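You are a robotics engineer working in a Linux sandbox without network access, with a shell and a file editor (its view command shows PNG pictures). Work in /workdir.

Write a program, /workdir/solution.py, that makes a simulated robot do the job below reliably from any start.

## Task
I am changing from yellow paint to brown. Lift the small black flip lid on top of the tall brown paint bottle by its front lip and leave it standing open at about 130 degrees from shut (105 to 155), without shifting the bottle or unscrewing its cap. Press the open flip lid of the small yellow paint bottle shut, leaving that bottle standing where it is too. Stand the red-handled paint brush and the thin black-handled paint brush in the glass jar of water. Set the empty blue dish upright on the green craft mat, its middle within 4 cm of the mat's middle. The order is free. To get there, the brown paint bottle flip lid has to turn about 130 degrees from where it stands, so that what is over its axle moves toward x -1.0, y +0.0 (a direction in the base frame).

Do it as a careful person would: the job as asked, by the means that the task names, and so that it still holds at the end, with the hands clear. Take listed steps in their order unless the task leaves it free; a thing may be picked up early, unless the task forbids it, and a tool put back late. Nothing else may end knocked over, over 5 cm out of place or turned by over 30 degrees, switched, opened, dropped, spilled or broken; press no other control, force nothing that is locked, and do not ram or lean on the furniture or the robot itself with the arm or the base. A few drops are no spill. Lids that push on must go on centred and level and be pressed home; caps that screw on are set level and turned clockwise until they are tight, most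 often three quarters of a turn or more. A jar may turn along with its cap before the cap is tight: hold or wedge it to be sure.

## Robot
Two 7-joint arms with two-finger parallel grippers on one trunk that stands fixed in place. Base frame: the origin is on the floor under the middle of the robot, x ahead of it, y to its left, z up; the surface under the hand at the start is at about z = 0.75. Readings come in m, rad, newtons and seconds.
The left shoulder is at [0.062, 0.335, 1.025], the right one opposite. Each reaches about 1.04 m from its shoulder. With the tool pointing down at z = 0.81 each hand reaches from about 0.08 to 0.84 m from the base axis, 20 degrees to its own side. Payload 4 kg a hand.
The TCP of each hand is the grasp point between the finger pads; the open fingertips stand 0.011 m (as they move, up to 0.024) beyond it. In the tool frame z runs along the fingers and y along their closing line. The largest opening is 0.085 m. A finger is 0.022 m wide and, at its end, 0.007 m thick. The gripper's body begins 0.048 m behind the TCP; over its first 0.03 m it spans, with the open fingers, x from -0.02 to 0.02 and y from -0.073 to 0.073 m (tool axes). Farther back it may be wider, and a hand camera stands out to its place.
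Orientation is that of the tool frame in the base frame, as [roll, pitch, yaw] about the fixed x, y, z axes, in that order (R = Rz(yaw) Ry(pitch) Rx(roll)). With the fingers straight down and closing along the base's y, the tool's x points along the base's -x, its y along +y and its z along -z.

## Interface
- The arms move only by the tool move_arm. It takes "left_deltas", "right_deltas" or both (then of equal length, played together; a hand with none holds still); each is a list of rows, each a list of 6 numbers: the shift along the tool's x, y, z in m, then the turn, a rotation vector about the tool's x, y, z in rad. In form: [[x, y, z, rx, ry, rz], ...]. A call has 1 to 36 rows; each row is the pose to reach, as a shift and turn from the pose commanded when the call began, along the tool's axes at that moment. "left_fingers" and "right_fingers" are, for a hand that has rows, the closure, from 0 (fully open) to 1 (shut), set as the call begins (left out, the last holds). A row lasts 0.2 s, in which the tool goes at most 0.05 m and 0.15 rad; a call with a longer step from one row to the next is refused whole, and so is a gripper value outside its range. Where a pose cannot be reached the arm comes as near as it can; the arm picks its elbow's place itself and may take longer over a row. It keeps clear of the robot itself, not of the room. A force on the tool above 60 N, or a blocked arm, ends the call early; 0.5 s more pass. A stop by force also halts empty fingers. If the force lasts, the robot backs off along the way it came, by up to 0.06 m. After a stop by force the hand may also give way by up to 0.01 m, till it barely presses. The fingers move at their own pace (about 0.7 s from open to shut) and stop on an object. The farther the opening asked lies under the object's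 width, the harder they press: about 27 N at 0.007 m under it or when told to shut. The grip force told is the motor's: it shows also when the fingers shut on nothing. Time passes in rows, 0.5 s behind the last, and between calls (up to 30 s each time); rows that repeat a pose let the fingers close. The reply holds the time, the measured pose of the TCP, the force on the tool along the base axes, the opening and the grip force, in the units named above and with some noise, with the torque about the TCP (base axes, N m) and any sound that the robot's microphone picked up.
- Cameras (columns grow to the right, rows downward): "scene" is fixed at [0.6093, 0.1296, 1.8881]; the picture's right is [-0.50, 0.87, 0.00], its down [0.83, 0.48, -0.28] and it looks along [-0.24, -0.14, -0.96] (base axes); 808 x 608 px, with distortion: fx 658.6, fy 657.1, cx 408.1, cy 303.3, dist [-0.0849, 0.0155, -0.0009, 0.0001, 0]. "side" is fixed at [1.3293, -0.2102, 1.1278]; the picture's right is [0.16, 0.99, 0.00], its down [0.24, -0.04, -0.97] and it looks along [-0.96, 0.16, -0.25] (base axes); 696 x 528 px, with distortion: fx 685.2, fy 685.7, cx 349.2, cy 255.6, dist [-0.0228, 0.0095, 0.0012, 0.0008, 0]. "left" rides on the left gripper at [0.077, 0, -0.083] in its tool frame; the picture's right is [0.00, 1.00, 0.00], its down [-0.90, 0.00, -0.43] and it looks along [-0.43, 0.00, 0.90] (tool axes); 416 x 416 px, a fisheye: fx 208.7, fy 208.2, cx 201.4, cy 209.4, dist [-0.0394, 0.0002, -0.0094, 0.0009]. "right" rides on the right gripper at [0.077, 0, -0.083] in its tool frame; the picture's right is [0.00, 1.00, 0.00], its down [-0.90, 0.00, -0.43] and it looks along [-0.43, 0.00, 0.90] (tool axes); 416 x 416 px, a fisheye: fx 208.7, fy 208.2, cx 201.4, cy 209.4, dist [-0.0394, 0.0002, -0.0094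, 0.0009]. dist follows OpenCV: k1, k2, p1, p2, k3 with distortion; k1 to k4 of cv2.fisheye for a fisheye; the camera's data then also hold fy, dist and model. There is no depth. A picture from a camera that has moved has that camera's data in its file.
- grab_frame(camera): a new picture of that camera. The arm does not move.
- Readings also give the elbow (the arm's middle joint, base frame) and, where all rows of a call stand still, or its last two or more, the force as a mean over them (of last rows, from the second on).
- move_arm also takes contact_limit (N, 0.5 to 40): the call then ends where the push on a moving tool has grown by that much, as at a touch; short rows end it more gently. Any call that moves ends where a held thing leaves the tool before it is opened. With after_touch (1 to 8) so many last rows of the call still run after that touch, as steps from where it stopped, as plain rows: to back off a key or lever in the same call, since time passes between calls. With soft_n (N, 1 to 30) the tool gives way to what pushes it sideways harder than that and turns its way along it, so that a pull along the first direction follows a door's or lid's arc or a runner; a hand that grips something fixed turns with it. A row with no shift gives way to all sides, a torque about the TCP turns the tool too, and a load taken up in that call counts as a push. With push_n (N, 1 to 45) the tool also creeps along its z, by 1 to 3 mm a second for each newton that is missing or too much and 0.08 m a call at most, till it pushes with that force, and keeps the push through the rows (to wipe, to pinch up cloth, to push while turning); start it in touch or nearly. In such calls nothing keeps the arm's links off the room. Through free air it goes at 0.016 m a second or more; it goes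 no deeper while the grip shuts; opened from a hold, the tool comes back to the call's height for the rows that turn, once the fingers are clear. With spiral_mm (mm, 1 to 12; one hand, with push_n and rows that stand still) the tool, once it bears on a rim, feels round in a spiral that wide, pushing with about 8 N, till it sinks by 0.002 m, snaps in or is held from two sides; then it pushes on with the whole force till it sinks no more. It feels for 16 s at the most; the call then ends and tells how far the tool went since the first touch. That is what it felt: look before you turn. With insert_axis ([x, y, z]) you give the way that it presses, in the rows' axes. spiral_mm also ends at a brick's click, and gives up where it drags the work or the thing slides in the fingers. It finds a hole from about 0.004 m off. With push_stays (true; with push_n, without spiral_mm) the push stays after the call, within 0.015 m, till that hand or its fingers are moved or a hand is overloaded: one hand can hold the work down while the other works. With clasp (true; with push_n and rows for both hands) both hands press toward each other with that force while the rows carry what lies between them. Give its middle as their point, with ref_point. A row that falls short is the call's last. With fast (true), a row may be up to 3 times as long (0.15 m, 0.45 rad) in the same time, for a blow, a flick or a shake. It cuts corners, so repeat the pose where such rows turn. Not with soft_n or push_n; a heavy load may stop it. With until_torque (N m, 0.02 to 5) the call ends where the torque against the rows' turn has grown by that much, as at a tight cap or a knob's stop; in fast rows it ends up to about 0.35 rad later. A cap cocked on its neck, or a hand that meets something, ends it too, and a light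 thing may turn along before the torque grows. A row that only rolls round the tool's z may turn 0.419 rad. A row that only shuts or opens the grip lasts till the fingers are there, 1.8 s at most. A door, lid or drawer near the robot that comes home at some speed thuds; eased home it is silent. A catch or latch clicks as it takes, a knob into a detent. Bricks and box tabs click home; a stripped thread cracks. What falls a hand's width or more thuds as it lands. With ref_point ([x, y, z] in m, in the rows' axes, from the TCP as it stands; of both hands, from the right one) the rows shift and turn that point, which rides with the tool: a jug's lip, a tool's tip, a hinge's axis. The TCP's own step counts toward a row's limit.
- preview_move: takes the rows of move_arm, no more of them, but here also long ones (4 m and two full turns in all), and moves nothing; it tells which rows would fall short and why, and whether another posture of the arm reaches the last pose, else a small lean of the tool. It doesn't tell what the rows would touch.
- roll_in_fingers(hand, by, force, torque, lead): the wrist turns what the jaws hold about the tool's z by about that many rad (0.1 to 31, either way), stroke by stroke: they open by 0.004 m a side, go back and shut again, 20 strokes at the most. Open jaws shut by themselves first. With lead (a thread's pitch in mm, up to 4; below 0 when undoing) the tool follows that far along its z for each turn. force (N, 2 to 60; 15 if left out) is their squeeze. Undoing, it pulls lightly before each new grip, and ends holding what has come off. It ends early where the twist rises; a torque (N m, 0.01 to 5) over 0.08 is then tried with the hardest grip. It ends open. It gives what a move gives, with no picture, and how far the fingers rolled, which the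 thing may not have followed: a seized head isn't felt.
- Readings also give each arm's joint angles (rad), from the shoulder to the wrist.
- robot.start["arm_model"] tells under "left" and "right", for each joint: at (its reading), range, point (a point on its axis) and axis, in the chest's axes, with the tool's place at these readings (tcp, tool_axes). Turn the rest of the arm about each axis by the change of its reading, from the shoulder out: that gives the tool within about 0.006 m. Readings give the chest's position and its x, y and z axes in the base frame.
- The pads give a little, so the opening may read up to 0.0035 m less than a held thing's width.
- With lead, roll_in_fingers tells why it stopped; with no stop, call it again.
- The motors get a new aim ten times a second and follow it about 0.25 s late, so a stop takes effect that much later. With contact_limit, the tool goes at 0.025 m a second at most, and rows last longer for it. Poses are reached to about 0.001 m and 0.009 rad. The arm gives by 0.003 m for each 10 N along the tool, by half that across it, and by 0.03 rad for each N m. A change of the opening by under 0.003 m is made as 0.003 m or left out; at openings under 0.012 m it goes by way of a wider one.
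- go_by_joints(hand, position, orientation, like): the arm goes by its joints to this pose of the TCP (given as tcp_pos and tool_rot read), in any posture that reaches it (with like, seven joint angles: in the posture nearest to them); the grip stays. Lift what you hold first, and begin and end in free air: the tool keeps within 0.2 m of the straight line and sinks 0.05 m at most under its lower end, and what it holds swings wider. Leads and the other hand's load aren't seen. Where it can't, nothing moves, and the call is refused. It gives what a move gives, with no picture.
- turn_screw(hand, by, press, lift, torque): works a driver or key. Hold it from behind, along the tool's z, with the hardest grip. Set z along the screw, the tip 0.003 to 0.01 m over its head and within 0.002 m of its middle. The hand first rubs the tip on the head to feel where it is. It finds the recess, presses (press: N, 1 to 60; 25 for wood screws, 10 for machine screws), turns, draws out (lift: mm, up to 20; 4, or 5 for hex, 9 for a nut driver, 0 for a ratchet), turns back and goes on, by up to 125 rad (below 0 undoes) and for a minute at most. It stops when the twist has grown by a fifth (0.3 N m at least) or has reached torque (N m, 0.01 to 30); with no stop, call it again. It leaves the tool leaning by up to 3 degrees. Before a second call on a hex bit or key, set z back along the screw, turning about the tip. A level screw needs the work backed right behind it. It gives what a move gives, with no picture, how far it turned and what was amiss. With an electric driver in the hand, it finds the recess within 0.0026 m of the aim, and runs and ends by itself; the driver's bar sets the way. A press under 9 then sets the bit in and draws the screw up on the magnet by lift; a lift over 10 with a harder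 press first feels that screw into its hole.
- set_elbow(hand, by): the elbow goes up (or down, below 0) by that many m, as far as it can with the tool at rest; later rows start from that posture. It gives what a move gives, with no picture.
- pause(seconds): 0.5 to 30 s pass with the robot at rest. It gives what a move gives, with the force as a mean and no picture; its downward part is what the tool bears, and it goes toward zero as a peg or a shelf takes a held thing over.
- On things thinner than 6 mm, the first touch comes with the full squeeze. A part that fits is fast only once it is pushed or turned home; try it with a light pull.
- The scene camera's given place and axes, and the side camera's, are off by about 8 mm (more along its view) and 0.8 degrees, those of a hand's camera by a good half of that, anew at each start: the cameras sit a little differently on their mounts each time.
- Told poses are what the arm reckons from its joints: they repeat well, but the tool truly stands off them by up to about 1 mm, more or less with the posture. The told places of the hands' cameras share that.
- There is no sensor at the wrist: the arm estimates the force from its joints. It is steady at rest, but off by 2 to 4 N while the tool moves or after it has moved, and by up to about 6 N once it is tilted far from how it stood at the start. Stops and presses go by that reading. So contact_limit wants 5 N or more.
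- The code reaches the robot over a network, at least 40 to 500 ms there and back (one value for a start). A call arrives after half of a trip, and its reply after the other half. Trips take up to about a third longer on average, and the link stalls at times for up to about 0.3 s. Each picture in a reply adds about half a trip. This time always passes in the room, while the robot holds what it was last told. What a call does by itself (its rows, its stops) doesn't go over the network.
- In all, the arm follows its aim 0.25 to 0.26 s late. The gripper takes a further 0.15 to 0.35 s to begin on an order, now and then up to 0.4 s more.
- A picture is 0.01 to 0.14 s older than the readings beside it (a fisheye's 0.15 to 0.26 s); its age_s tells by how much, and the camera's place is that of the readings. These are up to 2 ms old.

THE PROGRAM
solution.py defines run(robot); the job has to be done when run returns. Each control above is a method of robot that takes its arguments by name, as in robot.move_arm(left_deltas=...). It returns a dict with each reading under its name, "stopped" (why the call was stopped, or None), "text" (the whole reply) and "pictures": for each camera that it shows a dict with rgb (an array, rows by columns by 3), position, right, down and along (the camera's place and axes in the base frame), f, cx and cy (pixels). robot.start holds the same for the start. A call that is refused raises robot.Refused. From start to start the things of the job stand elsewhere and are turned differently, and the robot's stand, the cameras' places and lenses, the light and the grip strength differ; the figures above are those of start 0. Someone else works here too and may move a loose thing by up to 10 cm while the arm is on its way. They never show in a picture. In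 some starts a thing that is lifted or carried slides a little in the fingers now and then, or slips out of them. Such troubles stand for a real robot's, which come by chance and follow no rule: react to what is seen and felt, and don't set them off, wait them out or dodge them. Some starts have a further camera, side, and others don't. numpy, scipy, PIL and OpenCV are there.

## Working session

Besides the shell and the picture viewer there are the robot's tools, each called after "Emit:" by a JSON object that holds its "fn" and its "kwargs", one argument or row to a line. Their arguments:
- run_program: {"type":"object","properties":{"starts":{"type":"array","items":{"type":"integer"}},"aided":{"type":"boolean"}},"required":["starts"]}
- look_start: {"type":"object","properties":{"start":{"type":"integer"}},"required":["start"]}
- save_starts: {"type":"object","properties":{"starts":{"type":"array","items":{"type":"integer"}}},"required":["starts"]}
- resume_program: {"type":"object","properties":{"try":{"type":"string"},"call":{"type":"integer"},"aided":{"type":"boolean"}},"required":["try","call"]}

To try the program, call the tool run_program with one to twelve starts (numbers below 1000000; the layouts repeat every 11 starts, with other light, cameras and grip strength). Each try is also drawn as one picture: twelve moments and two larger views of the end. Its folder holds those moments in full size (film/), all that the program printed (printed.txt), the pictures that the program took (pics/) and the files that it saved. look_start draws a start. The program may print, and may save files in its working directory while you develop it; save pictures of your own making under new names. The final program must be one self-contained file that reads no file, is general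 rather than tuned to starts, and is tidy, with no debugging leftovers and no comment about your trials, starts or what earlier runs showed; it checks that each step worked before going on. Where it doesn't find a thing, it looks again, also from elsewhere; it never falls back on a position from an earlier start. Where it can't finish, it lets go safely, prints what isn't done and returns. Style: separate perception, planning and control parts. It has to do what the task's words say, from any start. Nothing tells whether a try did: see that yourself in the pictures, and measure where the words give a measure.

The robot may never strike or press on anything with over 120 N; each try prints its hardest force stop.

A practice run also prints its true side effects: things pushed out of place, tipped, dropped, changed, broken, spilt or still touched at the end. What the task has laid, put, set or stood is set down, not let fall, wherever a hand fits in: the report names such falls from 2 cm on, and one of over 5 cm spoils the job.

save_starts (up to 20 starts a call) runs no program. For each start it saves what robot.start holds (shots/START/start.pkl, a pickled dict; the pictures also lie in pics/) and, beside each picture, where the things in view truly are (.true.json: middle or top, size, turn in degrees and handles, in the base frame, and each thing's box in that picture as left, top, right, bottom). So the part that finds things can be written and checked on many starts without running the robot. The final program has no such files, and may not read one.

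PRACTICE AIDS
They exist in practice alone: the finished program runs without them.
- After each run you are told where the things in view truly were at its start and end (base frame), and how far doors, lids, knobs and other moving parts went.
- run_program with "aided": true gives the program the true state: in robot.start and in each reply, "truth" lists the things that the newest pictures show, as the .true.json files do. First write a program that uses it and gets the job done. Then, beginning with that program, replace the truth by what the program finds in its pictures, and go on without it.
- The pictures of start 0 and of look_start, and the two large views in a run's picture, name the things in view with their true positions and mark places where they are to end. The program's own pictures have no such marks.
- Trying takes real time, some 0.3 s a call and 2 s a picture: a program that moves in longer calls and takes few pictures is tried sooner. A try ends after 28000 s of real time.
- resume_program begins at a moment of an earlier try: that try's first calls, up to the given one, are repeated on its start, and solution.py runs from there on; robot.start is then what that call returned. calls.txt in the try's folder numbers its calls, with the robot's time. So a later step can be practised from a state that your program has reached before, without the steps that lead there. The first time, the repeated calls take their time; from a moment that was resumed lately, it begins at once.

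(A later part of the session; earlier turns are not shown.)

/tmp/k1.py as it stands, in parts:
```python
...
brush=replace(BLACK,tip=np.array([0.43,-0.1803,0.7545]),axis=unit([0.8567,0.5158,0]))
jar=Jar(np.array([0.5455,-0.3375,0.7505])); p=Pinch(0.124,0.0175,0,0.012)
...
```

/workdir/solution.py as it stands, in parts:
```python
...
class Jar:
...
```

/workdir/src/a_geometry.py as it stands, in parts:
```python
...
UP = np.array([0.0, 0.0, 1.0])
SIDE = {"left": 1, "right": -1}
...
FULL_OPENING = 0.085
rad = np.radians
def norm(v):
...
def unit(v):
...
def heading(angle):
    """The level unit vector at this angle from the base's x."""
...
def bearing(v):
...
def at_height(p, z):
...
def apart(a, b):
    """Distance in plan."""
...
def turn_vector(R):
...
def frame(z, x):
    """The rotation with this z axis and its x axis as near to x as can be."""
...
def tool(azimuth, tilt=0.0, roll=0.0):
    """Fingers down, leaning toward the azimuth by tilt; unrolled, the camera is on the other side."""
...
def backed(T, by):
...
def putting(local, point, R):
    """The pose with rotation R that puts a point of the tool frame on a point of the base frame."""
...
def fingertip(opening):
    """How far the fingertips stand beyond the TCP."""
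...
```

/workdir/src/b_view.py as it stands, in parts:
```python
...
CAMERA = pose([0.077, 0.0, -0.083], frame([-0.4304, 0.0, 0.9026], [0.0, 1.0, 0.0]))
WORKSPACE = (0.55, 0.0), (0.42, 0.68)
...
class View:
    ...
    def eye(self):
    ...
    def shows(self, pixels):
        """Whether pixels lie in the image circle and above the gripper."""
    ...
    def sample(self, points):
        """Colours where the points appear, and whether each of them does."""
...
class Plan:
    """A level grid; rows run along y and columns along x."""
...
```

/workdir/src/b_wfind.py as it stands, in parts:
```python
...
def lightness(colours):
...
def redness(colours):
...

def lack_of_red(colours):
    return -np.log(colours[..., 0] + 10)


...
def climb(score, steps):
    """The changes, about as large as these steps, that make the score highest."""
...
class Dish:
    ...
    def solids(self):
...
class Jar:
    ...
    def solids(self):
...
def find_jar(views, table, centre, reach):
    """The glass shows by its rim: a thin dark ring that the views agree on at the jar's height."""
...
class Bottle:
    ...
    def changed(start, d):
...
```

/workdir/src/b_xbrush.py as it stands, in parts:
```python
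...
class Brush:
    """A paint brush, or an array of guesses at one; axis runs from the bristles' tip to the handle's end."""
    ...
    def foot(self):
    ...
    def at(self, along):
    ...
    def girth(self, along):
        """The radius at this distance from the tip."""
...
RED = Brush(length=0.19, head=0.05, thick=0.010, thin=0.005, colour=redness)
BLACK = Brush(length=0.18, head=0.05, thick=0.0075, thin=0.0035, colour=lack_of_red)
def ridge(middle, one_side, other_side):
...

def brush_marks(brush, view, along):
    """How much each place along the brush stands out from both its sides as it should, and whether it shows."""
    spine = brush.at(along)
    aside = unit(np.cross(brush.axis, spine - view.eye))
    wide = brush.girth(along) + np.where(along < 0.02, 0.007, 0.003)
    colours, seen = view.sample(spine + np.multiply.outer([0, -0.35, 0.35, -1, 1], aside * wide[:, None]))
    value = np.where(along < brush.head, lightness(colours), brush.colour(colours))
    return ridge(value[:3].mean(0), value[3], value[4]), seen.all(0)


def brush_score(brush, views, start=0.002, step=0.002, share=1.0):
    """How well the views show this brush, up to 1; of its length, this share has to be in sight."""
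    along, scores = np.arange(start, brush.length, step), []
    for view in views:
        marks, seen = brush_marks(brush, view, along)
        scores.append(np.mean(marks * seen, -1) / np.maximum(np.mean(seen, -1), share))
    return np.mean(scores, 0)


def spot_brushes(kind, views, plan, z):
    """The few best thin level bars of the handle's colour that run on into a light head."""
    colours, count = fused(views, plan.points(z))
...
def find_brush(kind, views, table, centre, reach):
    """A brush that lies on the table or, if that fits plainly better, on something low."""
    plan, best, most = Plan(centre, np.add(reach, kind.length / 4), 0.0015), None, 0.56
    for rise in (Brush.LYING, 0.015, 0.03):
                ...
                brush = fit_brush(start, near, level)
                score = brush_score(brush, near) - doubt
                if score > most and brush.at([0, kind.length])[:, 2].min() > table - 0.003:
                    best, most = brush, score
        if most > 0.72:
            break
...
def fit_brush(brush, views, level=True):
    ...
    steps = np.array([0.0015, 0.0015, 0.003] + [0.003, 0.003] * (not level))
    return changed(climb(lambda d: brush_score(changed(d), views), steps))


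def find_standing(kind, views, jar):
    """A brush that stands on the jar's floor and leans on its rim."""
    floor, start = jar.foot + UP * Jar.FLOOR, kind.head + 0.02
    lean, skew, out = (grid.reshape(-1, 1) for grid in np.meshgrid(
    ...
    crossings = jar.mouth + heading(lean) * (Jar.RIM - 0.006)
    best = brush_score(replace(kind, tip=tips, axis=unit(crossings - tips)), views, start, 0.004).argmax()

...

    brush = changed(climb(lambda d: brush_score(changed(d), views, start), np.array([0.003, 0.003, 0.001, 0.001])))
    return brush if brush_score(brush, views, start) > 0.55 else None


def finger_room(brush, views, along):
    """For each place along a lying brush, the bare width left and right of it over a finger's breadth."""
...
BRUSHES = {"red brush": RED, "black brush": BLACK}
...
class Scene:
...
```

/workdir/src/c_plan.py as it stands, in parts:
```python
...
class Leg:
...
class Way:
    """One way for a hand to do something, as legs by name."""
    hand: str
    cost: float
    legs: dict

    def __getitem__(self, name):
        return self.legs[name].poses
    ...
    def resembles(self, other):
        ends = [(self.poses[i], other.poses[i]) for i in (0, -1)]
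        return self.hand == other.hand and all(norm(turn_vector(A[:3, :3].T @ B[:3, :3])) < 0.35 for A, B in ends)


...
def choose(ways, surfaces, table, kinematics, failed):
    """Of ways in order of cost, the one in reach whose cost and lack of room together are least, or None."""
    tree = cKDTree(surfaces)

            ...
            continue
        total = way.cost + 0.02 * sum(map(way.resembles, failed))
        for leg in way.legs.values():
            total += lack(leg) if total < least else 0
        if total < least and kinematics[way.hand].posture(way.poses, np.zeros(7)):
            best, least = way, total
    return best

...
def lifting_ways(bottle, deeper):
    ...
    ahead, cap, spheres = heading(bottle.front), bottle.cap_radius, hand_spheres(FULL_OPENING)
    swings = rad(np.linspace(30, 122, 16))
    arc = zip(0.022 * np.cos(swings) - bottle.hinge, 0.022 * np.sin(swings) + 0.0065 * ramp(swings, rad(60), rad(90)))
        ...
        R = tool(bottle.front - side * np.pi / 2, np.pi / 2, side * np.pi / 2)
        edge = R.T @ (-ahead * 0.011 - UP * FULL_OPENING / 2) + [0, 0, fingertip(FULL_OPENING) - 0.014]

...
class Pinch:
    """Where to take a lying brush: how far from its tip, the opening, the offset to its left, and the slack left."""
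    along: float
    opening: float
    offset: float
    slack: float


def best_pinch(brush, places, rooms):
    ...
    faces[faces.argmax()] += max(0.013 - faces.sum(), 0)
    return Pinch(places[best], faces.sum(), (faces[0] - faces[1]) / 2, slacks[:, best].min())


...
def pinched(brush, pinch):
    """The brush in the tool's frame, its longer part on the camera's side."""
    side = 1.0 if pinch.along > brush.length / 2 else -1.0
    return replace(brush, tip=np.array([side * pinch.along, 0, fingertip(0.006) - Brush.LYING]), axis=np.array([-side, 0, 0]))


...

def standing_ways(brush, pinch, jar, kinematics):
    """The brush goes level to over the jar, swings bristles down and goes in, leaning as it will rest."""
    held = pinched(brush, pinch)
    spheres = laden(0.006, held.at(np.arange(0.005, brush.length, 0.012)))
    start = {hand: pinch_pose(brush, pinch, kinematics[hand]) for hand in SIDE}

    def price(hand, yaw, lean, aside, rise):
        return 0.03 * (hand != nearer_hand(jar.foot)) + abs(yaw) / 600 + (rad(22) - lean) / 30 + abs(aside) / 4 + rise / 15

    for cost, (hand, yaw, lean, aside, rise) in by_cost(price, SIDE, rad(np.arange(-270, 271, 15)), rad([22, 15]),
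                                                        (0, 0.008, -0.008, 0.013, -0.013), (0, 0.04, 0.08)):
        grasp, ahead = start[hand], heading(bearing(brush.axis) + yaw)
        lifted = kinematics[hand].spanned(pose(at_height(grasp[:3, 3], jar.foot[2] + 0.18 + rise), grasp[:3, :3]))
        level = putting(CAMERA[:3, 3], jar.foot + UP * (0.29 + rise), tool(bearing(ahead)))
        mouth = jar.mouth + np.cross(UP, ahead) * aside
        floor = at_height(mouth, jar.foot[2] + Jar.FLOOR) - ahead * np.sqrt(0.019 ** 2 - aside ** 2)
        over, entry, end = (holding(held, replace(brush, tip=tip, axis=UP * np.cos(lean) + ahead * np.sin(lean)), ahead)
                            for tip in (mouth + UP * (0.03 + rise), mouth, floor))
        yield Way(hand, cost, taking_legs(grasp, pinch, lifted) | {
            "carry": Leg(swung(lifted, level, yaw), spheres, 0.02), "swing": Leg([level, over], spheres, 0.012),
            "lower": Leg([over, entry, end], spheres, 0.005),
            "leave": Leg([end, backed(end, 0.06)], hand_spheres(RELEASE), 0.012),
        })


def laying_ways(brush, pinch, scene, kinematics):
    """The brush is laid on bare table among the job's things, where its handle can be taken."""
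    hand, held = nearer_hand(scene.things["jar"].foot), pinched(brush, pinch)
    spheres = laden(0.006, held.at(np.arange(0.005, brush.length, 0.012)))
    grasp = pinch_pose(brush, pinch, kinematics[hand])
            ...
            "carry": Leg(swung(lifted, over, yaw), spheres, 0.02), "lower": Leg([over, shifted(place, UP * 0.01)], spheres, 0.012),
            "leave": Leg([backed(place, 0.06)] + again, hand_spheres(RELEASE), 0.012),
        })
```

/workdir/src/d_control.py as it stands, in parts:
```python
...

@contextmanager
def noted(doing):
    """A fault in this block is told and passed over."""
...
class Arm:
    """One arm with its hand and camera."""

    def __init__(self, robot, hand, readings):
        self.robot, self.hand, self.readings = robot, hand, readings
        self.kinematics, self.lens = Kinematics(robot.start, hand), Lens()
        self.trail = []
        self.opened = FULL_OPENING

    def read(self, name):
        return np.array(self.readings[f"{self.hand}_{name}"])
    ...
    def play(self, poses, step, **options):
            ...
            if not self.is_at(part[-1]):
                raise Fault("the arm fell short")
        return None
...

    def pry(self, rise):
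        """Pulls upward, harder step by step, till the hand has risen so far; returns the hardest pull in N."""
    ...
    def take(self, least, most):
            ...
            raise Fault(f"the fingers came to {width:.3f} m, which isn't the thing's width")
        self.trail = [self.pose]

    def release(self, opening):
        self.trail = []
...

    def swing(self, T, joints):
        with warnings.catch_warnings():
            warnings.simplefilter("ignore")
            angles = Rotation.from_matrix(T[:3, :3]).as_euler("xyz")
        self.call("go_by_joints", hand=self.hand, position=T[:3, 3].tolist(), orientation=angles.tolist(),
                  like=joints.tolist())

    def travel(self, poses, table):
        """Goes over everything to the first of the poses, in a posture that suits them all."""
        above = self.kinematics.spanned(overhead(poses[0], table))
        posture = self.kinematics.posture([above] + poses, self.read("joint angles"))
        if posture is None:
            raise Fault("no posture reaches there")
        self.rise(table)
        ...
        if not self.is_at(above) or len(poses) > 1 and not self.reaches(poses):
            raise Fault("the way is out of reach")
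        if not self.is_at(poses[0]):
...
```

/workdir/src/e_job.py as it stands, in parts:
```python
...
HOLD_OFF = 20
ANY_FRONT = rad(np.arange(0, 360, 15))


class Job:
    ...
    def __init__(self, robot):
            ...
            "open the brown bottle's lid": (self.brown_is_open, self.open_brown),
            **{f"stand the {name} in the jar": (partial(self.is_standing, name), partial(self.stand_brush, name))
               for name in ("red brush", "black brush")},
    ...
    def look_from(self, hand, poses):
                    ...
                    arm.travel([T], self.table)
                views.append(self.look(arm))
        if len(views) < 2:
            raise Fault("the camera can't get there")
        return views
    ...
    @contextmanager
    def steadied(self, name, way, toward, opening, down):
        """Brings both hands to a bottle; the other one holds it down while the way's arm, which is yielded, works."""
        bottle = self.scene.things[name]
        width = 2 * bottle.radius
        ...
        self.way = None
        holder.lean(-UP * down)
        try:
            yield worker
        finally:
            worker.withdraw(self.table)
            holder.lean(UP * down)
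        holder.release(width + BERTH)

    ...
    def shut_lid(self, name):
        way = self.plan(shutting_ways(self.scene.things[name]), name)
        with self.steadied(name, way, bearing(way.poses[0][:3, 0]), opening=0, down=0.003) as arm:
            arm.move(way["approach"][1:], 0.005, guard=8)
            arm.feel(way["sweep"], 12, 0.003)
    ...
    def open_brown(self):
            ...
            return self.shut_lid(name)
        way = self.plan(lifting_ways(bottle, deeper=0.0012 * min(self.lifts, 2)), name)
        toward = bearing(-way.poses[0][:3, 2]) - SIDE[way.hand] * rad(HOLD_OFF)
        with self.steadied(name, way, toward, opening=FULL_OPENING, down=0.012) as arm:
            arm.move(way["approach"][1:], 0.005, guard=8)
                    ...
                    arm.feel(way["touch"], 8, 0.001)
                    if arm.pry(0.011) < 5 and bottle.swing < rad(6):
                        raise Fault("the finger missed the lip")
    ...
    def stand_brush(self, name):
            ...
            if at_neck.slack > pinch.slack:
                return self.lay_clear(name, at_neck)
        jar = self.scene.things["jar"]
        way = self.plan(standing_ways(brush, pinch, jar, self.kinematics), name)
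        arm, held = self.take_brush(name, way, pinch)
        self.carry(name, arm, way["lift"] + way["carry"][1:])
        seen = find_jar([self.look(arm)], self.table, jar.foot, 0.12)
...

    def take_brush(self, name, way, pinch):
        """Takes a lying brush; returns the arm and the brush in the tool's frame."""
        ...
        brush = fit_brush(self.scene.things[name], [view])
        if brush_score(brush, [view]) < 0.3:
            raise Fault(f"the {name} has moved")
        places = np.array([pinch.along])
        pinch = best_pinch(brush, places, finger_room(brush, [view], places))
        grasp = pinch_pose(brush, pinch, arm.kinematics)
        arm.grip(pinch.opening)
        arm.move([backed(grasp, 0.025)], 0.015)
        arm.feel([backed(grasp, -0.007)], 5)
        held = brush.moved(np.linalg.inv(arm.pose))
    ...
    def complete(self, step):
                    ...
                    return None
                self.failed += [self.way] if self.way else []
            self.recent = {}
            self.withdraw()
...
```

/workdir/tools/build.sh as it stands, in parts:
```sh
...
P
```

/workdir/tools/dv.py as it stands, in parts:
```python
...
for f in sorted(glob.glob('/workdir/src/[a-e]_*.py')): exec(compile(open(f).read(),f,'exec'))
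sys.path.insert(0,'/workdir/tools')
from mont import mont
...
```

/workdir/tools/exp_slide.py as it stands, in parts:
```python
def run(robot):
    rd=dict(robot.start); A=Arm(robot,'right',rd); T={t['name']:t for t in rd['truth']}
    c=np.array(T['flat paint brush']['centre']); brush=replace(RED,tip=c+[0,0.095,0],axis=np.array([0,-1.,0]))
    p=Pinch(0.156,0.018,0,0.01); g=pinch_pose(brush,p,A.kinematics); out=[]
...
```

```bash
cd /workdir; cat > /tmp/e1.py <<'E'
import sys; sys.path.insert(0,'/workdir/tools')
from ed import *
# ---- plan
sub('src/c_plan.py',
'''    hand: str
    cost: float
    legs: dict
''','''    hand: str
    cost: float
    legs: dict
    pinch: object = None
''',
'''        ends = [(self.poses[i], other.poses[i]) for i in (0, -1)]
        return self.hand == other.hand and all(norm(turn_vector(A[:3, :3].T @ B[:3, :3])) < 0.35 for A, B in ends)
''','''        pairs = [(way.poses[0], way.poses[len(way.poses) // 2], way.poses[-1]) for way in (self, other)]
        return self.hand == other.hand and all(norm(turn_vector(A[:3, :3].T @ B[:3, :3])) < 0.35 for A, B in zip(*pairs))
''',
'''    """Of ways in order of cost, the one in reach whose cost and lack of room together are least, or None."""
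''','''    """Of ways in order of cost, the one whose cost, lack of room and likeness to failed ones are least, or None."""
''',
'''        total = way.cost + 0.02 * sum(map(way.resembles, failed))
''','''        total = way.cost + sum(penalty for other, penalty in failed if way.resembles(other))
''',
'''        if total < least and kinematics[way.hand].posture(way.poses, np.zeros(7)):
            best, least = way, total
''','''        posture = kinematics[way.hand].posture(way.poses, np.zeros(7)) if total < least else None
        if posture:
            total += np.interp(posture[1], [0.03, 0.12, 0.3], [0.05, 0.008, 0])
            if total < least:
                best, least = way, total
''',
'rad(np.linspace(30, 122, 16))','rad(np.linspace(30, 126, 17))',
'fingertip(FULL_OPENING) - 0.014]','fingertip(FULL_OPENING) - 0.007]',
'''    """Where to take a lying brush: how far from its tip, the opening, the offset to its left, and the slack left."""
    along: float
    opening: float
    offset: float
    slack: float
''','''    """Where to take a lying brush: how far from its tip, the opening, the offset to its left, the slack left,
    and whether the bristles are on the camera's side (1) or on the other (-1)."""
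    along: float
    opening: float
    offset: float
    slack: float
    side: int
''',
'''    return Pinch(places[best], faces.sum(), (faces[0] - faces[1]) / 2, slacks[:, best].min())
''','''    side = 1 if places[best] > brush.length / 2 else -1
    return Pinch(places[best], faces.sum(), (faces[0] - faces[1]) / 2, slacks[:, best].min(), side)
''',
'''    """The brush in the tool's frame, its longer part on the camera's side."""
    side = 1.0 if pinch.along > brush.length / 2 else -1.0
    return replace(brush, tip=np.array([side * pinch.along, 0, fingertip(0.006) - Brush.LYING]), axis=np.array([-side, 0, 0]))
''','''    """The brush in the tool's frame."""
    tip = np.array([pinch.side * pinch.along, 0, fingertip(0.006) - Brush.LYING])
    return replace(brush, tip=tip, axis=np.array([-pinch.side, 0.0, 0.0]))
''')
between('src/c_plan.py','def standing_ways','def laying_ways','''def standing_ways(brush, pinch, jar, kinematics):
    """The brush goes level to over the jar, swings bristles down and goes in, leaning as it will rest."""
    pinches = {side: replace(pinch, side=side) for side in (1, -1)}
    helds = {side: pinched(brush, pinches[side]) for side in pinches}
    loads = {side: laden(0.006, helds[side].at(np.arange(0.005, brush.length, 0.012))) for side in pinches}
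    grasps = {(hand, side): pinch_pose(brush, pinches[side], kinematics[hand]) for hand in SIDE for side in pinches}

    def price(hand, side, yaw, lean, aside, rise):
        unhandy = 0.03 * (hand != nearer_hand(jar.foot)) + 0.012 * (side != pinch.side)
        return unhandy + abs(yaw) / 600 + (rad(22) - lean) / 30 + abs(aside) / 4 + rise / 15

    choices = by_cost(price, SIDE, pinches, rad(np.arange(-270, 271, 15)), rad([22, 15]),
                      (0, 0.008, -0.008, 0.013, -0.013), (0, 0.04, 0.08))
    for cost, (hand, side, yaw, lean, aside, rise) in choices:
        grasp, spheres, ahead = grasps[hand, side], loads[side], heading(bearing(brush.axis) + yaw)
        lifted = kinematics[hand].spanned(pose(at_height(grasp[:3, 3], jar.foot[2] + 0.18 + rise), grasp[:3, :3]))
        level = putting(CAMERA[:3, 3], jar.foot + UP * (0.29 + rise), tool(bearing(side * ahead)))
        mouth, axis = jar.mouth + np.cross(UP, ahead) * aside, UP * np.cos(lean) + ahead * np.sin(lean)
        floor = at_height(mouth, jar.foot[2] + Jar.FLOOR) - ahead * np.sqrt(0.019 ** 2 - aside ** 2)
        over, entry, end = (holding(helds[side], replace(brush, tip=tip, axis=axis), ahead)
                            for tip in (mouth + UP * (0.03 + rise), mouth, floor))
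        yield Way(hand, cost, taking_legs(grasp, pinch, lifted) | {
            "carry": Leg(swung(lifted, level, yaw), spheres, 0.02), "swing": Leg([level, over], spheres, 0.012),
            "lower": Leg([over, entry, end], spheres, 0.005),
            "leave": Leg([end, backed(end, 0.06)], hand_spheres(RELEASE), 0.012),
        }, pinches[side])


''')
sub('src/c_plan.py','''            "leave": Leg([backed(place, 0.06)] + again, hand_spheres(RELEASE), 0.012),
        })''','''            "leave": Leg([backed(place, 0.06)] + again, hand_spheres(RELEASE), 0.012),
        }, pinch)''')
# ---- control
sub('src/d_control.py',
'''@contextmanager
def noted''','''class OutOfReach(Fault):
    """The arm can't follow the way."""


@contextmanager
def noted''',
'''    """One arm with its hand and camera."""

''','''    """One arm with its hand and camera."""

    GIVE = 0.0008

''',
'''        self.opened = FULL_OPENING

''','''        self.opened, self.unloaded = FULL_OPENING, 0.0

''',
'''raise Fault("the arm fell short")''','''raise OutOfReach("the arm fell short")''',
'''    def pry(self, rise):''','''    def bear(self, load):
        """Leans down or eases off, so that the hand pushes what it holds onto the table with about this many N."""
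        self.lean(UP * self.GIVE * (self.read("force")[2] - self.unloaded - load))

    def pry(self, rise):''',
'''        self.trail = [self.pose]

''','''        self.trail, self.unloaded = [self.pose], self.read("force")[2]

''',
'''    def swing(self, T, joints):
''','''    def swing(self, T, joints, tries=4):
''',
'''        self.call("go_by_joints", hand=self.hand, position=T[:3, 3].tolist(), orientation=angles.tolist(),
                  like=joints.tolist())
''','''        try:
            self.call("go_by_joints", hand=self.hand, position=T[:3, 3].tolist(), orientation=angles.tolist(),
                      like=joints.tolist())
        except Fault:
            if tries == 1:
                raise
            self.swing(T, joints, tries - 1)
''',
'raise Fault("no posture reaches there")','raise OutOfReach("no posture reaches there")',
'raise Fault("the way is out of reach")','raise OutOfReach("the way is out of reach")')
# ---- job
sub('src/e_job.py',
'''ANY_FRONT = rad(np.arange(0, 360, 15))
''','''ANY_FRONT = rad(np.arange(0, 360, 15))
TOLD_OPENING = np.array([-1.0, 0.0, 0.0])
''',
'''    def steadied(self, name, way, toward, opening, down):
        """Brings both hands to a bottle; the other one holds it down while the way's arm, which is yielded, works."""
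''','''    def steadied(self, name, way, toward, opening):
        """Brings both hands to a bottle and yields the way's arm and the other, which holds the bottle meanwhile."""
''',
'''        holder.lean(-UP * down)
        try:
            yield worker
        finally:
            worker.withdraw(self.table)
            holder.lean(UP * down)
''','''        try:
            yield worker, holder
        finally:
            worker.withdraw(self.table)
            holder.bear(0)
''',
'''opening=0, down=0.003) as arm:
''','''opening=0) as (arm, holder):
            holder.bear(4)
''',
'''        way = self.plan(lifting_ways(bottle, deeper=0.0012 * min(self.lifts, 2)), name)
''','''        if bottle.swing < rad(6) and (heading(bottle.front) @ TOLD_OPENING > 0.7) == (self.lifts % 5 < 3):
            # Shut, lip and hinge look much alike: the side that the task tells comes first, the other after it.
            self.lid_swing(name, [bottle.front + np.pi])
            bottle = self.scene.things[name]
        way = self.plan(lifting_ways(bottle, deeper=0.0012 * min(self.lifts, 2)), name)
''',
'''opening=FULL_OPENING, down=0.012) as arm:''','''opening=FULL_OPENING) as (arm, holder):''',
'''                    if arm.pry(0.011)''','''                    holder.bear(15)
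                    if arm.pry(0.011)''',
'''        way = self.plan(standing_ways(brush, pinch, jar, self.kinematics), name)
        arm, held = self.take_brush(name, way, pinch)
''','''        way = self.plan(standing_ways(brush, pinch, jar, self.kinematics), name)
        arm, held = self.take_brush(name, way)
''',
'''        self.look(arm)
        over, entry, end = (T @ brush_frame(pinched(brush, pinch), UP) @ np.linalg.inv(brush_frame(held, UP)) for T in way["lower"])
''','''        as_held = brush_frame(pinched(brush, way.pinch), UP) @ np.linalg.inv(brush_frame(held, UP))
        over, entry, end = (T @ as_held for T in way["lower"])
''',
'def take_brush(self, name, way, pinch):','def take_brush(self, name, way):',
'''        if brush_score(brush, [view]) < 0.3:''','''        if brush_score(brush, [view], share=0.4) < 0.35:''',
'''        places = np.array([pinch.along])
        pinch = best_pinch(brush, places, finger_room(brush, [view], places))
''','''        places = np.array([way.pinch.along])
        pinch = replace(best_pinch(brush, places, finger_room(brush, [view], places)), side=way.pinch.side)
''',
'arm.feel([backed(grasp, -0.007)], 5)','arm.feel([backed(grasp, -0.02)], 5)',
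'''        arm, held = self.take_brush(name, way, pinch)
        place''','''        arm, held = self.take_brush(name, way)
        place''',
'''                self.failed += [self.way] if self.way else []
''','''                if self.way:
                    self.failed.append((self.way, 1.0 if isinstance(fault, OutOfReach) else 0.01))
''')
E
python3 /tmp/e1.py; tools/build.sh debug; cat /tmp/k1.py
```

```text
1816 lines
import sys,pickle,glob
sys.path.insert(0,'/workdir')
exec('\n\n'.join(open(f).read() for f in sorted(glob.glob('/workdir/src/[a-e]_*.py'))))
np.set_printoptions(precision=2,suppress=True,linewidth=200)
st=pickle.load(open(sorted(glob.glob('/workdir/shots/*/start.pkl'))[0],'rb'))
K={h:Kinematics(st,h) for h in SIDE}; k=K['right']; print(k.low,k.high)
brush=replace(BLACK,tip=np.array([0.43,-0.1803,0.7545]),axis=unit([0.8567,0.5158,0]))
jar=Jar(np.array([0.5455,-0.3375,0.7505])); p=Pinch(0.124,0.0175,0,0.012)
n=0
for w in standing_ways(brush,p,jar,K):
    if w.hand=='right' and norm(w.poses[-1][:3,2]-[-0.22,-0.9,-0.37])<0.1 and apart(w.poses[-1][:3,3],[0.549,-0.292])<0.005:
        r=k.posture(w.poses,np.zeros(7)); print(w.cost,r)
        if r:
            q=r[0]
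            for T in through(w.poses,0.1,0.4): q=k.solve(T,q); print(q,T[:3,3],T[:3,2])
            break
```

```bash
cd /workdir; grep -n "OutOfReach\|def bear\|TOLD_OPENING\|pinches\[side\])" src/*.py | head -20; cat > /tmp/k2.py <<'E'
exec(open('/workdir/tools/dv.py').read())
K=kin()
for run in sys.argv[1:]:
    sc,V=scene(run)
    seen=set()
    for v in V:
        if 'take_brush' in v.tag and 'lay_clear' not in v.tag and v.things:
            for nm,kind in BRUSHES.items():
                t=v.things[nm]
                if t is None: continue
                b=replace(kind,tip=t['tip'],axis=t['axis'])
                if apart(b.foot,v.T[:3,3])>0.07 or b.axis[2]>0.5: continue
                key=(nm,tuple(b.tip.round(2)))
                if key in seen: continue
                seen.add(key)
                for n2,t2 in v.things.items():
                    if t2: sc.things[n2]=replace(sc.things[n2] or BRUSHES[n2],**t2)
                p=Pinch(0.124,0.0175,0,0.012,1); t0=time.time()
                failed=[]
                for i in range(2):
                    w=choose(standing_ways(b,p,sc.things['jar'],K),sc.surfaces(nm),sc.table,K,failed)
                    if w is None: print(run,v.n,nm,None); break
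                    print(run,v.n,nm,b.tip,b.axis.round(2),w.hand,'side',w.pinch.side,'cost %.3f'%w.cost,'room %.2f'%K[w.hand].posture(w.poses,np.zeros(7))[1],w.poses[-1][:3,2].round(2),'%.0fs'%(time.time()-t0))
                    failed.append((w,1.0))
E
python3 /tmp/k2.py 016_start58 016_start101 016_start102 016_start103
```

```text
src/a_geometry.py:47:def bearing(v):
src/c_plan.py:243:    helds = {side: pinched(brush, pinches[side]) for side in pinches}
src/c_plan.py:265:        }, pinches[side])
src/d_control.py:14:class OutOfReach(Fault):
src/d_control.py:76:                raise OutOfReach("the arm fell short")
src/d_control.py:95:    def bear(self, load):
src/d_control.py:158:            raise OutOfReach("no posture reaches there")
src/d_control.py:166:            raise OutOfReach("the way is out of reach")
src/e_job.py:10:TOLD_OPENING = np.array([-1.0, 0.0, 0.0])
src/e_job.py:162:        if bottle.swing < rad(6) and (heading(bottle.front) @ TOLD_OPENING > 0.7) == (self.lifts % 5 < 3):
src/e_job.py:299:                    self.failed.append((self.way, 1.0 if isinstance(fault, OutOfReach) else 0.01))
016_start58 313 red brush [ 0.6644 -0.1819  0.7545] [ 0. -1.  0.] right side 1 cost 0.005 room 0.34 [-0.    0.93 -0.37] 2s
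016_start58 313 red brush [ 0.6644 -0.1819  0.7545] [ 0. -1.  0.] right side 1 cost 0.008 room 0.62 [ 0.46  0.8  -0.37] 9s
016_start58 514 black brush [ 0.4296 -0.1805  0.7545] [0.86 0.51 0.  ] right side -1 cost 0.023 room 0.27 [ 0.02 -0.97 -0.26] 29s
016_start58 514 black brush [ 0.4296 -0.1805  0.7545] [0.86 0.51 0.  ] right side -1 cost 0.018 room 0.26 [ 0.48 -0.79 -0.37] 55s
016_start101 269 red brush [ 0.6143 -0.1816  0.7546] [-0. -1.  0.] right side 1 cost 0.005 room 0.40 [ 0.    0.93 -0.37] 1s
016_start101 269 red brush [ 0.6143 -0.1816  0.7546] [-0. -1.  0.] right side -1 cost 0.014 room 0.32 [-0.   -0.93 -0.37] 11s
016_start101 357 black brush [ 0.4774 -0.0868  0.7546] [-0.7  -0.72  0.  ] right side 1 cost 0.007 room 0.20 [-0.23 -0.9  -0.37] 26s
016_start101 357 black brush [ 0.4774 -0.0868  0.7546] [-0.7  -0.72  0.  ] right side -1 cost 0.016 room 0.26 [-0.23 -0.9  -0.37] 52s
016_start102 314 red brush [ 0.6637 -0.1814  0.7544] [ 0. -1.  0.] right side 1 cost 0.006 room 0.56 [ 0.24  0.9  -0.37] 2s
016_start102 314 red brush [ 0.6637 -0.1814  0.7544] [ 0. -1.  0.] right side -1 cost 0.012 room 0.37 [ 0.   -0.93 -0.37] 8s
016_start103 357 red brush [ 0.6136 -0.1304  0.7541] [ 0. -1.  0.] right side 1 cost 0.005 room 0.49 [-0.    0.93 -0.37] 4s
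016_start103 357 red brush [ 0.6136 -0.1304  0.7541] [ 0. -1.  0.] right side 1 cost 0.003 room 0.46 [ 0.47 -0.8  -0.37] 15s
016_start103 445 black brush [ 0.4782 -0.0416  0.7541] [-0.7  -0.71  0.  ] right side 1 cost 0.007 room 0.28 [ 0.66 -0.65 -0.37] 20s
016_start103 445 black brush [ 0.4782 -0.0416  0.7541] [-0.7  -0.71  0.  ] right side -1 cost 0.015 room 0.15 [-0.23 -0.9  -0.37] 46s
```

```bash
cd /workdir; cat > /tmp/v1.py <<'E'
exec(open('/workdir/tools/dv.py').read())
ims=[]
for run,n in (('016_start102',399),('016_start101',301)):
    V=load(run); i=[v.n for v in V].index(n); G=V[i:i+4]
    t=G[-1].truth['round paint brush']; print(t)
    b=find_brush(BLACK,G,0.7504,G[2].eye,0.2); print(b and (b.tip,b.axis,brush_score(b,G)))
    ims+=[crop(v,t['centre'],0.11,330,b.solids() if b and k==0 else ()) for k,v in enumerate(G)]
sheet(ims,4)
E
python3 /tmp/v1.py
```

```text
{'name': 'round paint brush', 'centre': [0.782, -0.271, 0.754], 'size': [0.008, 0.008, 0.18], 'yaw': 1.0, 'tilt': 89, 'foot_top_z': [0.747, 0.76]}
None
{'name': 'round paint brush', 'centre': [0.729, -0.275, 0.754], 'size': [0.008, 0.008, 0.18], 'yaw': -179.0, 'tilt': 89, 'foot_top_z': [0.747, 0.76]}
(array([ 0.7266, -0.1975,  0.7544]), array([ 0.0112, -0.9999,  0.    ]), np.float64(0.7830415815114975))
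```

View /workdir/view/s.png

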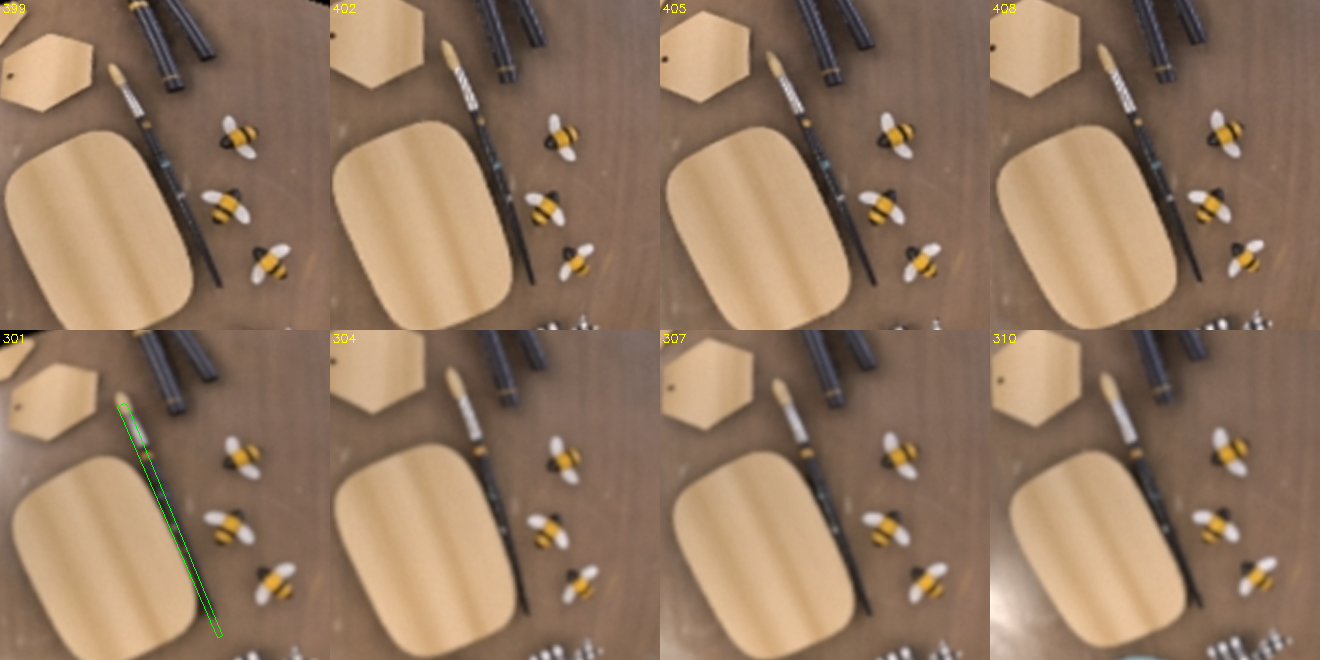

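```bash
cd /workdir; cat > /tmp/b2.py <<'E'
exec(open('/workdir/tools/dv.py').read())
NM={'red':'flat paint brush','black':'round paint brush'}
def parts(b,views):
    along=np.arange(0.002,b.length,0.002); M=[]
    for v in views:
        m,s=brush_marks(b,v,along); M.append(m*s)
    M=np.mean(M,0); return M[along<b.head].mean(),M[along>=b.head].mean()
def cands(kind,views,table,centre,reach):
    plan=Plan(centre,np.add(reach,kind.length/4),0.0015); out=[]
    for rise in (0.004,0.015,0.03):
        for g in spot_brushes(kind,views,plan,table+rise):
            near=[v for v in views if apart(v.eye,g.foot)<0.2]
            if not near: continue
            flat=replace(g,tip=at_height(g.tip,table+0.004))
            for s,l,d in ((flat,True,0),(g,False,0.07)):
                b=fit_brush(s,near,l); out.append((brush_score(b,near)-d,b,near,l))
    return out
for run in sys.argv[1:]:
    sc,V=scene(run); S=[v for v in V if not v.things]
    W=[v for v in V if '>find' in v.tag and 'survey' not in v.tag]
    sets=[(S,*WORKSPACE)]; seen=set()
    for i in range(0,len(W)-3,4):
        G=W[i:i+4]; key=(tuple(G[2].eye.round(2)),tuple(np.round(G[-1].truth[NM['black']]['centre'],2)),tuple(np.round(G[-1].truth[NM['red']]['centre'],2)))
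        if key in seen or 'stand_brush' not in G[0].tag: continue
        seen.add(key); sets.append((G,G[2].eye,0.2))
    for G,c,r in sets:
        for nm,kind in (('red',RED),('black',BLACK)):
            t=np.array(G[-1].truth[NM[nm]]['centre']); C=cands(kind,G,sc.table,c,r); line=f'{run[9:]} {G[0].n} {nm} z{t[2]:.2f}'
            for ok in (True,False):
                D=[x for x in C if (apart(x[1].foot,t)<0.025)==ok]
                if D:
                    s,b,near,l=max(D,key=lambda x:x[0]); line+=f" | {'T' if ok else 'F'} {s:.2f} h%.2f/%.2f "%parts(b,near)+(f'err {((b.foot-t)*1000).round()}' if ok else f'{b.foot.round(2)}')+('' if l else ' tilt')
            print(line,flush=True)
E
(python3 /tmp/b2.py 016_start102 016_start58 > /tmp/o1.txt 2>&1 &) ; python3 /tmp/b2.py 016_start101 016_start103 > /tmp/o2.txt 2>&1; sleep 20; cat /tmp/o1.txt /tmp/o2.txt
```

```text
102 4 red z0.75 | T 0.93 h0.96/0.91 err [ 0. -1.  0.] | F 0.56 h0.43/0.61 [0.46 0.25 0.75]
102 4 black z0.75 | T 0.83 h0.95/0.78 err [-2. -1.  0.] | F 0.61 h0.18/0.77 [ 0.78 -0.32  0.75]
102 299 red z0.75 | T 0.97 h0.99/0.97 err [-0. -1.  0.] | F 0.62 h-0.29/0.94 [ 0.66 -0.33  0.75]
102 299 black z0.75 | T 0.85 h0.93/0.83 err [-2. -1.  0.] | F 0.60 h0.13/0.77 [ 0.78 -0.32  0.75]
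102 346 red z0.84 | F 0.28 h0.64/0.16 [ 0.83 -0.2   0.75]
102 346 black z0.75 | T 0.83 h0.95/0.78 err [-2. -1.  0.] | F 0.54 h0.15/0.68 [ 0.78 -0.33  0.75]
102 385 red z0.84 | F 0.30 h0.89/0.10 [ 0.78 -0.28  0.75]
102 385 black z0.75 | T 0.61 h0.80/0.53 err [-3. -3.  0.] | F 0.46 h0.30/0.52 [ 0.79 -0.35  0.75]
102 399 red z0.84 | F 0.30 h0.87/0.10 [ 0.78 -0.28  0.75]
102 399 black z0.75 | T 0.54 h0.74/0.46 err [-3. -2.  0.] | F 0.49 h0.41/0.52 [ 0.79 -0.35  0.75]
102 776 red z0.84
102 776 black z0.75 | T 0.92 h0.78/0.97 err [ 0. -0.  0.] | F 0.63 h-0.16/0.92 [ 0.54 -0.1   0.75]
58 4 red z0.75 | T 0.92 h0.97/0.90 err [ 2. -1.  0.] | F 0.59 h0.43/0.65 [0.46 0.25 0.75]
58 4 black z0.75 | T 0.82 h0.97/0.77 err [ 0. -1.  0.] | F 0.58 h0.90/0.47 [ 0.67 -0.27  0.75]
58 298 red z0.75 | T 0.97 h0.99/0.96 err [ 1. -2.  0.] | F 0.61 h-0.28/0.92 [ 0.67 -0.33  0.75]
58 298 black z0.75 | T 0.83 h0.94/0.79 err [ 0. -1.  0.] | F 0.59 h-0.18/0.87 [ 0.67 -0.3   0.75]
58 345 red z0.84 | F 0.28 h0.66/0.15 [ 0.83 -0.2   0.75]
58 345 black z0.75 | T 0.80 h0.94/0.75 err [-1. -2.  0.] | F 0.53 h0.14/0.67 [ 0.78 -0.33  0.75]
58 387 red z0.84
58 387 black z0.75 | T 0.85 h0.79/0.88 err [2. 0. 0.] | F 0.58 h-0.14/0.85 [ 0.56 -0.1   0.75]
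58 606 red z0.84
101 4 red z0.75 | T 0.91 h0.93/0.90 err [ 0. -1.  1.] | F 0.54 h0.42/0.59 [0.41 0.25 0.75]
101 4 black z0.75 | T 0.78 h0.96/0.71 err [-1. -2.  1.] | F 0.61 h0.82/0.53 [ 0.62 -0.27  0.75]
101 254 red z0.75 | T 0.96 h0.99/0.95 err [ 0. -1.  1.] | F 0.60 h-0.29/0.91 [ 0.61 -0.32  0.75]
101 254 black z0.75 | T 0.80 h0.95/0.74 err [-1. -1.  1.] | F 0.60 h0.83/0.52 [ 0.62 -0.27  0.75]
101 301 red z0.84 | F 0.29 h0.67/0.16 [ 0.78 -0.2   0.75]
101 301 black z0.75 | T 0.78 h0.80/0.78 err [ -1. -13.   1.] | F 0.51 h0.10/0.66 [ 0.73 -0.32  0.75]
101 342 red z0.84 | F -0.04 h-0.19/0.01 [ 0.22 -0.08  0.75]
101 342 black z0.75 | T 0.86 h0.93/0.84 err [-0. -1.  1.] | F 0.57 h-0.12/0.82 [ 0.37 -0.19  0.75]
103 4 red z0.75 | T 0.93 h0.89/0.94 err [0. 1. 0.] | F 0.57 h-0.41/0.90 [ 0.61 -0.27  0.75]
103 4 black z0.75 | T 0.85 h0.93/0.83 err [-2. -1.  0.] | F 0.59 h0.79/0.52 [ 0.62 -0.22  0.75]
103 342 red z0.75 | T 0.98 h0.99/0.98 err [ 0. -0.  0.] | F 0.63 h-0.29/0.95 [ 0.61 -0.27  0.75]
103 342 black z0.75 | T 0.87 h0.93/0.86 err [-2. -1.  0.] | F 0.61 h0.11/0.79 [ 0.73 -0.27  0.75]
103 389 red z0.84 | F 0.30 h0.65/0.18 [ 0.78 -0.15  0.75]
103 389 black z0.75 | T 0.83 h0.94/0.79 err [-2. -1.  0.] | F 0.54 h0.08/0.71 [ 0.73 -0.27  0.75]
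103 430 red z0.84
103 430 black z0.75 | T 0.90 h0.91/0.90 err [-1. -1.  0.] | F 0.57 h-0.27/0.88 [ 0.38 -0.14  0.75]
```

```bash
cd /workdir; cat > /tmp/e2.py <<'E'
import sys; sys.path.insert(0,'/workdir/tools')
from ed import *
sub('src/b_wfind.py','''def lack_of_red(colours):
    return -np.log(colours[..., 0] + 10)
''','''def lack_of_red(colours):
    return -np.log(colours[..., 0] + 10) - redness(colours)
''')
between('src/b_xbrush.py','def brush_marks','def spot_brushes','''def brush_marks(brush, view, along):
    """How much each place stands out from both its sides as it should (past the ends, not), and whether it shows."""
    spine = brush.at(along)
    aside = unit(np.cross(brush.axis, spine - view.eye))
    wide = brush.girth(along) + np.where(along < 0.02, 0.007, 0.003)
    colours, seen = view.sample(spine + np.multiply.outer([0, -0.35, 0.35, -1, 1], aside * wide[:, None]))
    value = np.where(along < brush.head, lightness(colours), brush.colour(colours))
    marks = ridge(value[:3].mean(0), value[3], value[4])
    return np.where((along > 0) & (along < brush.length), marks, -np.maximum(marks, 0)), seen.all(0)


def brush_score(brush, views, start, end, step=0.002, share=1.0):
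    """How well the views show this stretch of the brush, up to 1; this share of the stretch has to be in sight."""
    along, scores = np.arange(start + step / 2, end, step), []
    for view in views:
        marks, seen = brush_marks(brush, view, along)
        scores.append(np.mean(marks * seen, -1) / np.maximum(np.mean(seen, -1), share))
    return np.mean(scores, 0)


''')
sub('src/b_xbrush.py',
'''                score = brush_score(brush, near) - doubt
''','''                head, handle = (brush_score(brush, near, *ends) for ends in ((0, kind.head), (kind.head, kind.length)))
                score = np.sqrt(max(head, 0) * max(handle, 0)) - doubt
''',
'''    return changed(climb(lambda d: brush_score(changed(d), views), steps))
''','''    return changed(climb(lambda d: brush_score(changed(d), views, -0.012, brush.length + 0.012), steps))
''',
'floor, start = jar.foot + UP * Jar.FLOOR, kind.head + 0.02','floor, dry = jar.foot + UP * Jar.FLOOR, (kind.head + 0.02, kind.length)',
'views, start, 0.004).argmax()','views, *dry, 0.004).argmax()',
'brush_score(changed(d), views, start)','brush_score(changed(d), views, *dry)',
'brush_score(brush, views, start) > 0.55','brush_score(brush, views, *dry) > 0.55')
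sub('src/e_job.py','brush_score(brush, [view], share=0.4)','brush_score(brush, [view], 0, brush.length, share=0.4)')
sub('../tmp/b2.py',"out.append((brush_score(b,near)-d,b,near,l))","out.append((np.sqrt(np.prod(np.maximum(parts(b,near),0)))-d,b,near,l))")
E
python3 /tmp/e2.py; (python3 /tmp/b2.py 016_start102 016_start58 > /tmp/o1.txt 2>&1 &) ; python3 /tmp/b2.py 016_start101 016_start103 > /tmp/o2.txt 2>&1; sleep 30; cat /tmp/o1.txt /tmp/o2.txt | grep -v "red z0.84"
```

```text
102 4 red z0.75 | T 0.94 h0.97/0.91 err [ 0. -0.  0.] | F 0.51 h0.42/0.60 [0.46 0.25 0.75]
102 4 black z0.75 | T 0.88 h0.96/0.81 err [-1. -0.  0.] | F 0.59 h0.89/0.49 [ 0.67 -0.27  0.76] tilt
102 299 red z0.75 | T 0.98 h0.99/0.96 err [-0. -0.  0.] | F 0.36 h0.39/0.48 [ 0.66 -0.33  0.76] tilt
102 299 black z0.75 | T 0.90 h0.95/0.85 err [-1. -0.  0.] | F 0.57 h0.84/0.39 [ 0.67 -0.27  0.75]
102 346 black z0.75 | T 0.89 h0.96/0.82 err [-2. -0.  0.] | F 0.43 h0.58/0.44 [ 0.78 -0.35  0.76] tilt
102 385 black z0.75 | T 0.79 h0.87/0.72 err [-3. -2.  0.] | F 0.37 h0.60/0.23 [ 0.81 -0.18  0.75]
102 399 black z0.75 | T 0.76 h0.86/0.67 err [-3. -1.  0.] | F 0.45 h0.42/0.48 [ 0.79 -0.35  0.75]
102 776 black z0.75 | T 0.87 h0.78/0.98 err [-0. -0.  0.] | F 0.04 h0.17/0.01 [0.4  0.04 0.75]
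58 4 red z0.75 | T 0.93 h0.97/0.89 err [ 2. -0.  0.] | F 0.53 h0.43/0.65 [0.46 0.25 0.75]
58 4 black z0.75 | T 0.89 h0.98/0.80 err [ 1. -1.  0.] | F 0.58 h0.87/0.49 [ 0.67 -0.27  0.76] tilt
58 298 red z0.75 | T 0.97 h0.99/0.96 err [ 1. -1.  0.] | F 0.00 h-0.27/0.91 [ 0.67 -0.33  0.75]
58 298 black z0.75 | T 0.88 h0.95/0.82 err [ 0. -1.  0.] | F 0.56 h0.88/0.36 [ 0.67 -0.27  0.75]
58 345 black z0.75 | T 0.88 h0.96/0.81 err [-1. -1.  0.] | F 0.41 h0.49/0.48 [ 0.78 -0.35  0.77] tilt
58 387 black z0.75 | T 0.84 h0.80/0.88 err [ 1. -1.  0.] | F 0.00 h-0.15/0.87 [ 0.56 -0.1   0.75]
58 606 black z0.75 | T 0.71 h0.57/0.89 err [ 1. -1.  0.] | F 0.00 h-0.15/0.87 [ 0.56 -0.1   0.75]
101 4 red z0.75 | T 0.91 h0.94/0.89 err [ 0. -0.  1.] | F 0.50 h0.42/0.58 [0.41 0.25 0.75]
101 4 black z0.75 | T 0.85 h0.97/0.74 err [-1. -1.  1.] | F 0.63 h0.87/0.45 [0.32 0.11 0.75]
101 254 red z0.75 | T 0.97 h0.99/0.94 err [-0. -0.  1.] | F 0.00 h-0.29/0.90 [ 0.61 -0.33  0.75]
101 254 black z0.75 | T 0.86 h0.96/0.77 err [-1. -0.  1.] | F 0.61 h0.82/0.45 [ 0.62 -0.27  0.75]
101 301 black z0.75 | T 0.87 h0.97/0.77 err [-1. -1.  1.] | F 0.25 h0.08/0.73 [ 0.73 -0.33  0.75]
101 342 black z0.75 | T 0.89 h0.93/0.85 err [ 0. -0.  1.] | F 0.00 h-0.12/0.83 [ 0.37 -0.19  0.75]
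103 4 red z0.75 | T 0.91 h0.89/0.94 err [0. 1. 0.] | F 0.51 h0.46/0.57 [0.41 0.3  0.75]
103 4 black z0.75 | T 0.90 h0.95/0.85 err [-2.  0.  0.] | F 0.59 h0.87/0.40 [0.32 0.16 0.75]
103 342 red z0.75 | T 0.98 h0.99/0.97 err [0. 0. 0.] | F 0.00 h-0.30/0.95 [ 0.61 -0.27  0.75]
103 342 black z0.75 | T 0.90 h0.93/0.87 err [-2.  0.  0.] | F 0.59 h0.91/0.39 [ 0.62 -0.22  0.75]
103 389 black z0.75 | T 0.89 h0.94/0.84 err [-2.  0.  0.] | F 0.40 h0.44/0.51 [ 0.73 -0.3   0.76] tilt
103 430 black z0.75 | T 0.91 h0.91/0.90 err [-0. -0.  0.] | F 0.00 h-0.25/0.88 [ 0.38 -0.14  0.75]
```

```bash
cd /workdir; sed -i 's/0.0015), None, 0.56/0.0015), None, 0.65/; s/if most > 0.72:/if most > 0.75:/' src/b_xbrush.py; cat > /tmp/b3.py <<'E'
exec(open('/workdir/tools/dv.py').read())
exec(open('/workdir/src/b_xbrush.py').read().split('def find_standing')[1].split('def finger_room')[0].join(['def fs','']).replace("return brush if brush_score(brush, views, *dry) > 0.55 else None","return brush_score(brush, views, *dry)"))
NM={'red':'flat paint brush','black':'round paint brush'}
for run in sys.argv[1:]:
    V=load(run); W=[v for v in V if 'is_standing>find' in v.tag and 'survey' not in v.tag]; seen=set()
    for i in range(0,len(W)-3,4):
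        G=W[i:i+4]; T=G[-1].truth; key=tuple(round(T[NM[n]]['centre'][2],2) for n in NM)
        if key in seen: continue
        seen.add(key); jar=find_jar(G,0.7504,G[2].eye,0.2)
        print(run[4:],G[0].n,[(n,T[NM[n]]['centre'][2]>0.8,round(float(fs(k,G,jar)),2)) for n,k in (('red',RED),('black',BLACK))])
E
python3 /tmp/b3.py 016_start101 016_start103 016_start58 016_start102 012_start30 012_start44; tools/build.sh debug
```

```text
start101 241 [('red', False, -0.02), ('black', False, -0.0)]
start101 288 [('red', True, 0.92), ('black', False, -0.03)]
start101 376 [('red', True, 0.92), ('black', True, 0.87)]
start103 329 [('red', False, -0.02), ('black', False, -0.01)]
start103 376 [('red', True, 0.98), ('black', False, 0.03)]
start103 465 [('red', True, 0.98), ('black', True, 0.99)]
start58 285 [('red', False, -0.04), ('black', False, -0.06)]
start58 332 [('red', True, 0.94), ('black', False, 0.12)]
start102 286 [('red', False, -0.02), ('black', False, -0.09)]
start102 333 [('red', True, 0.93), ('black', False, 0.13)]
1818 lines
```

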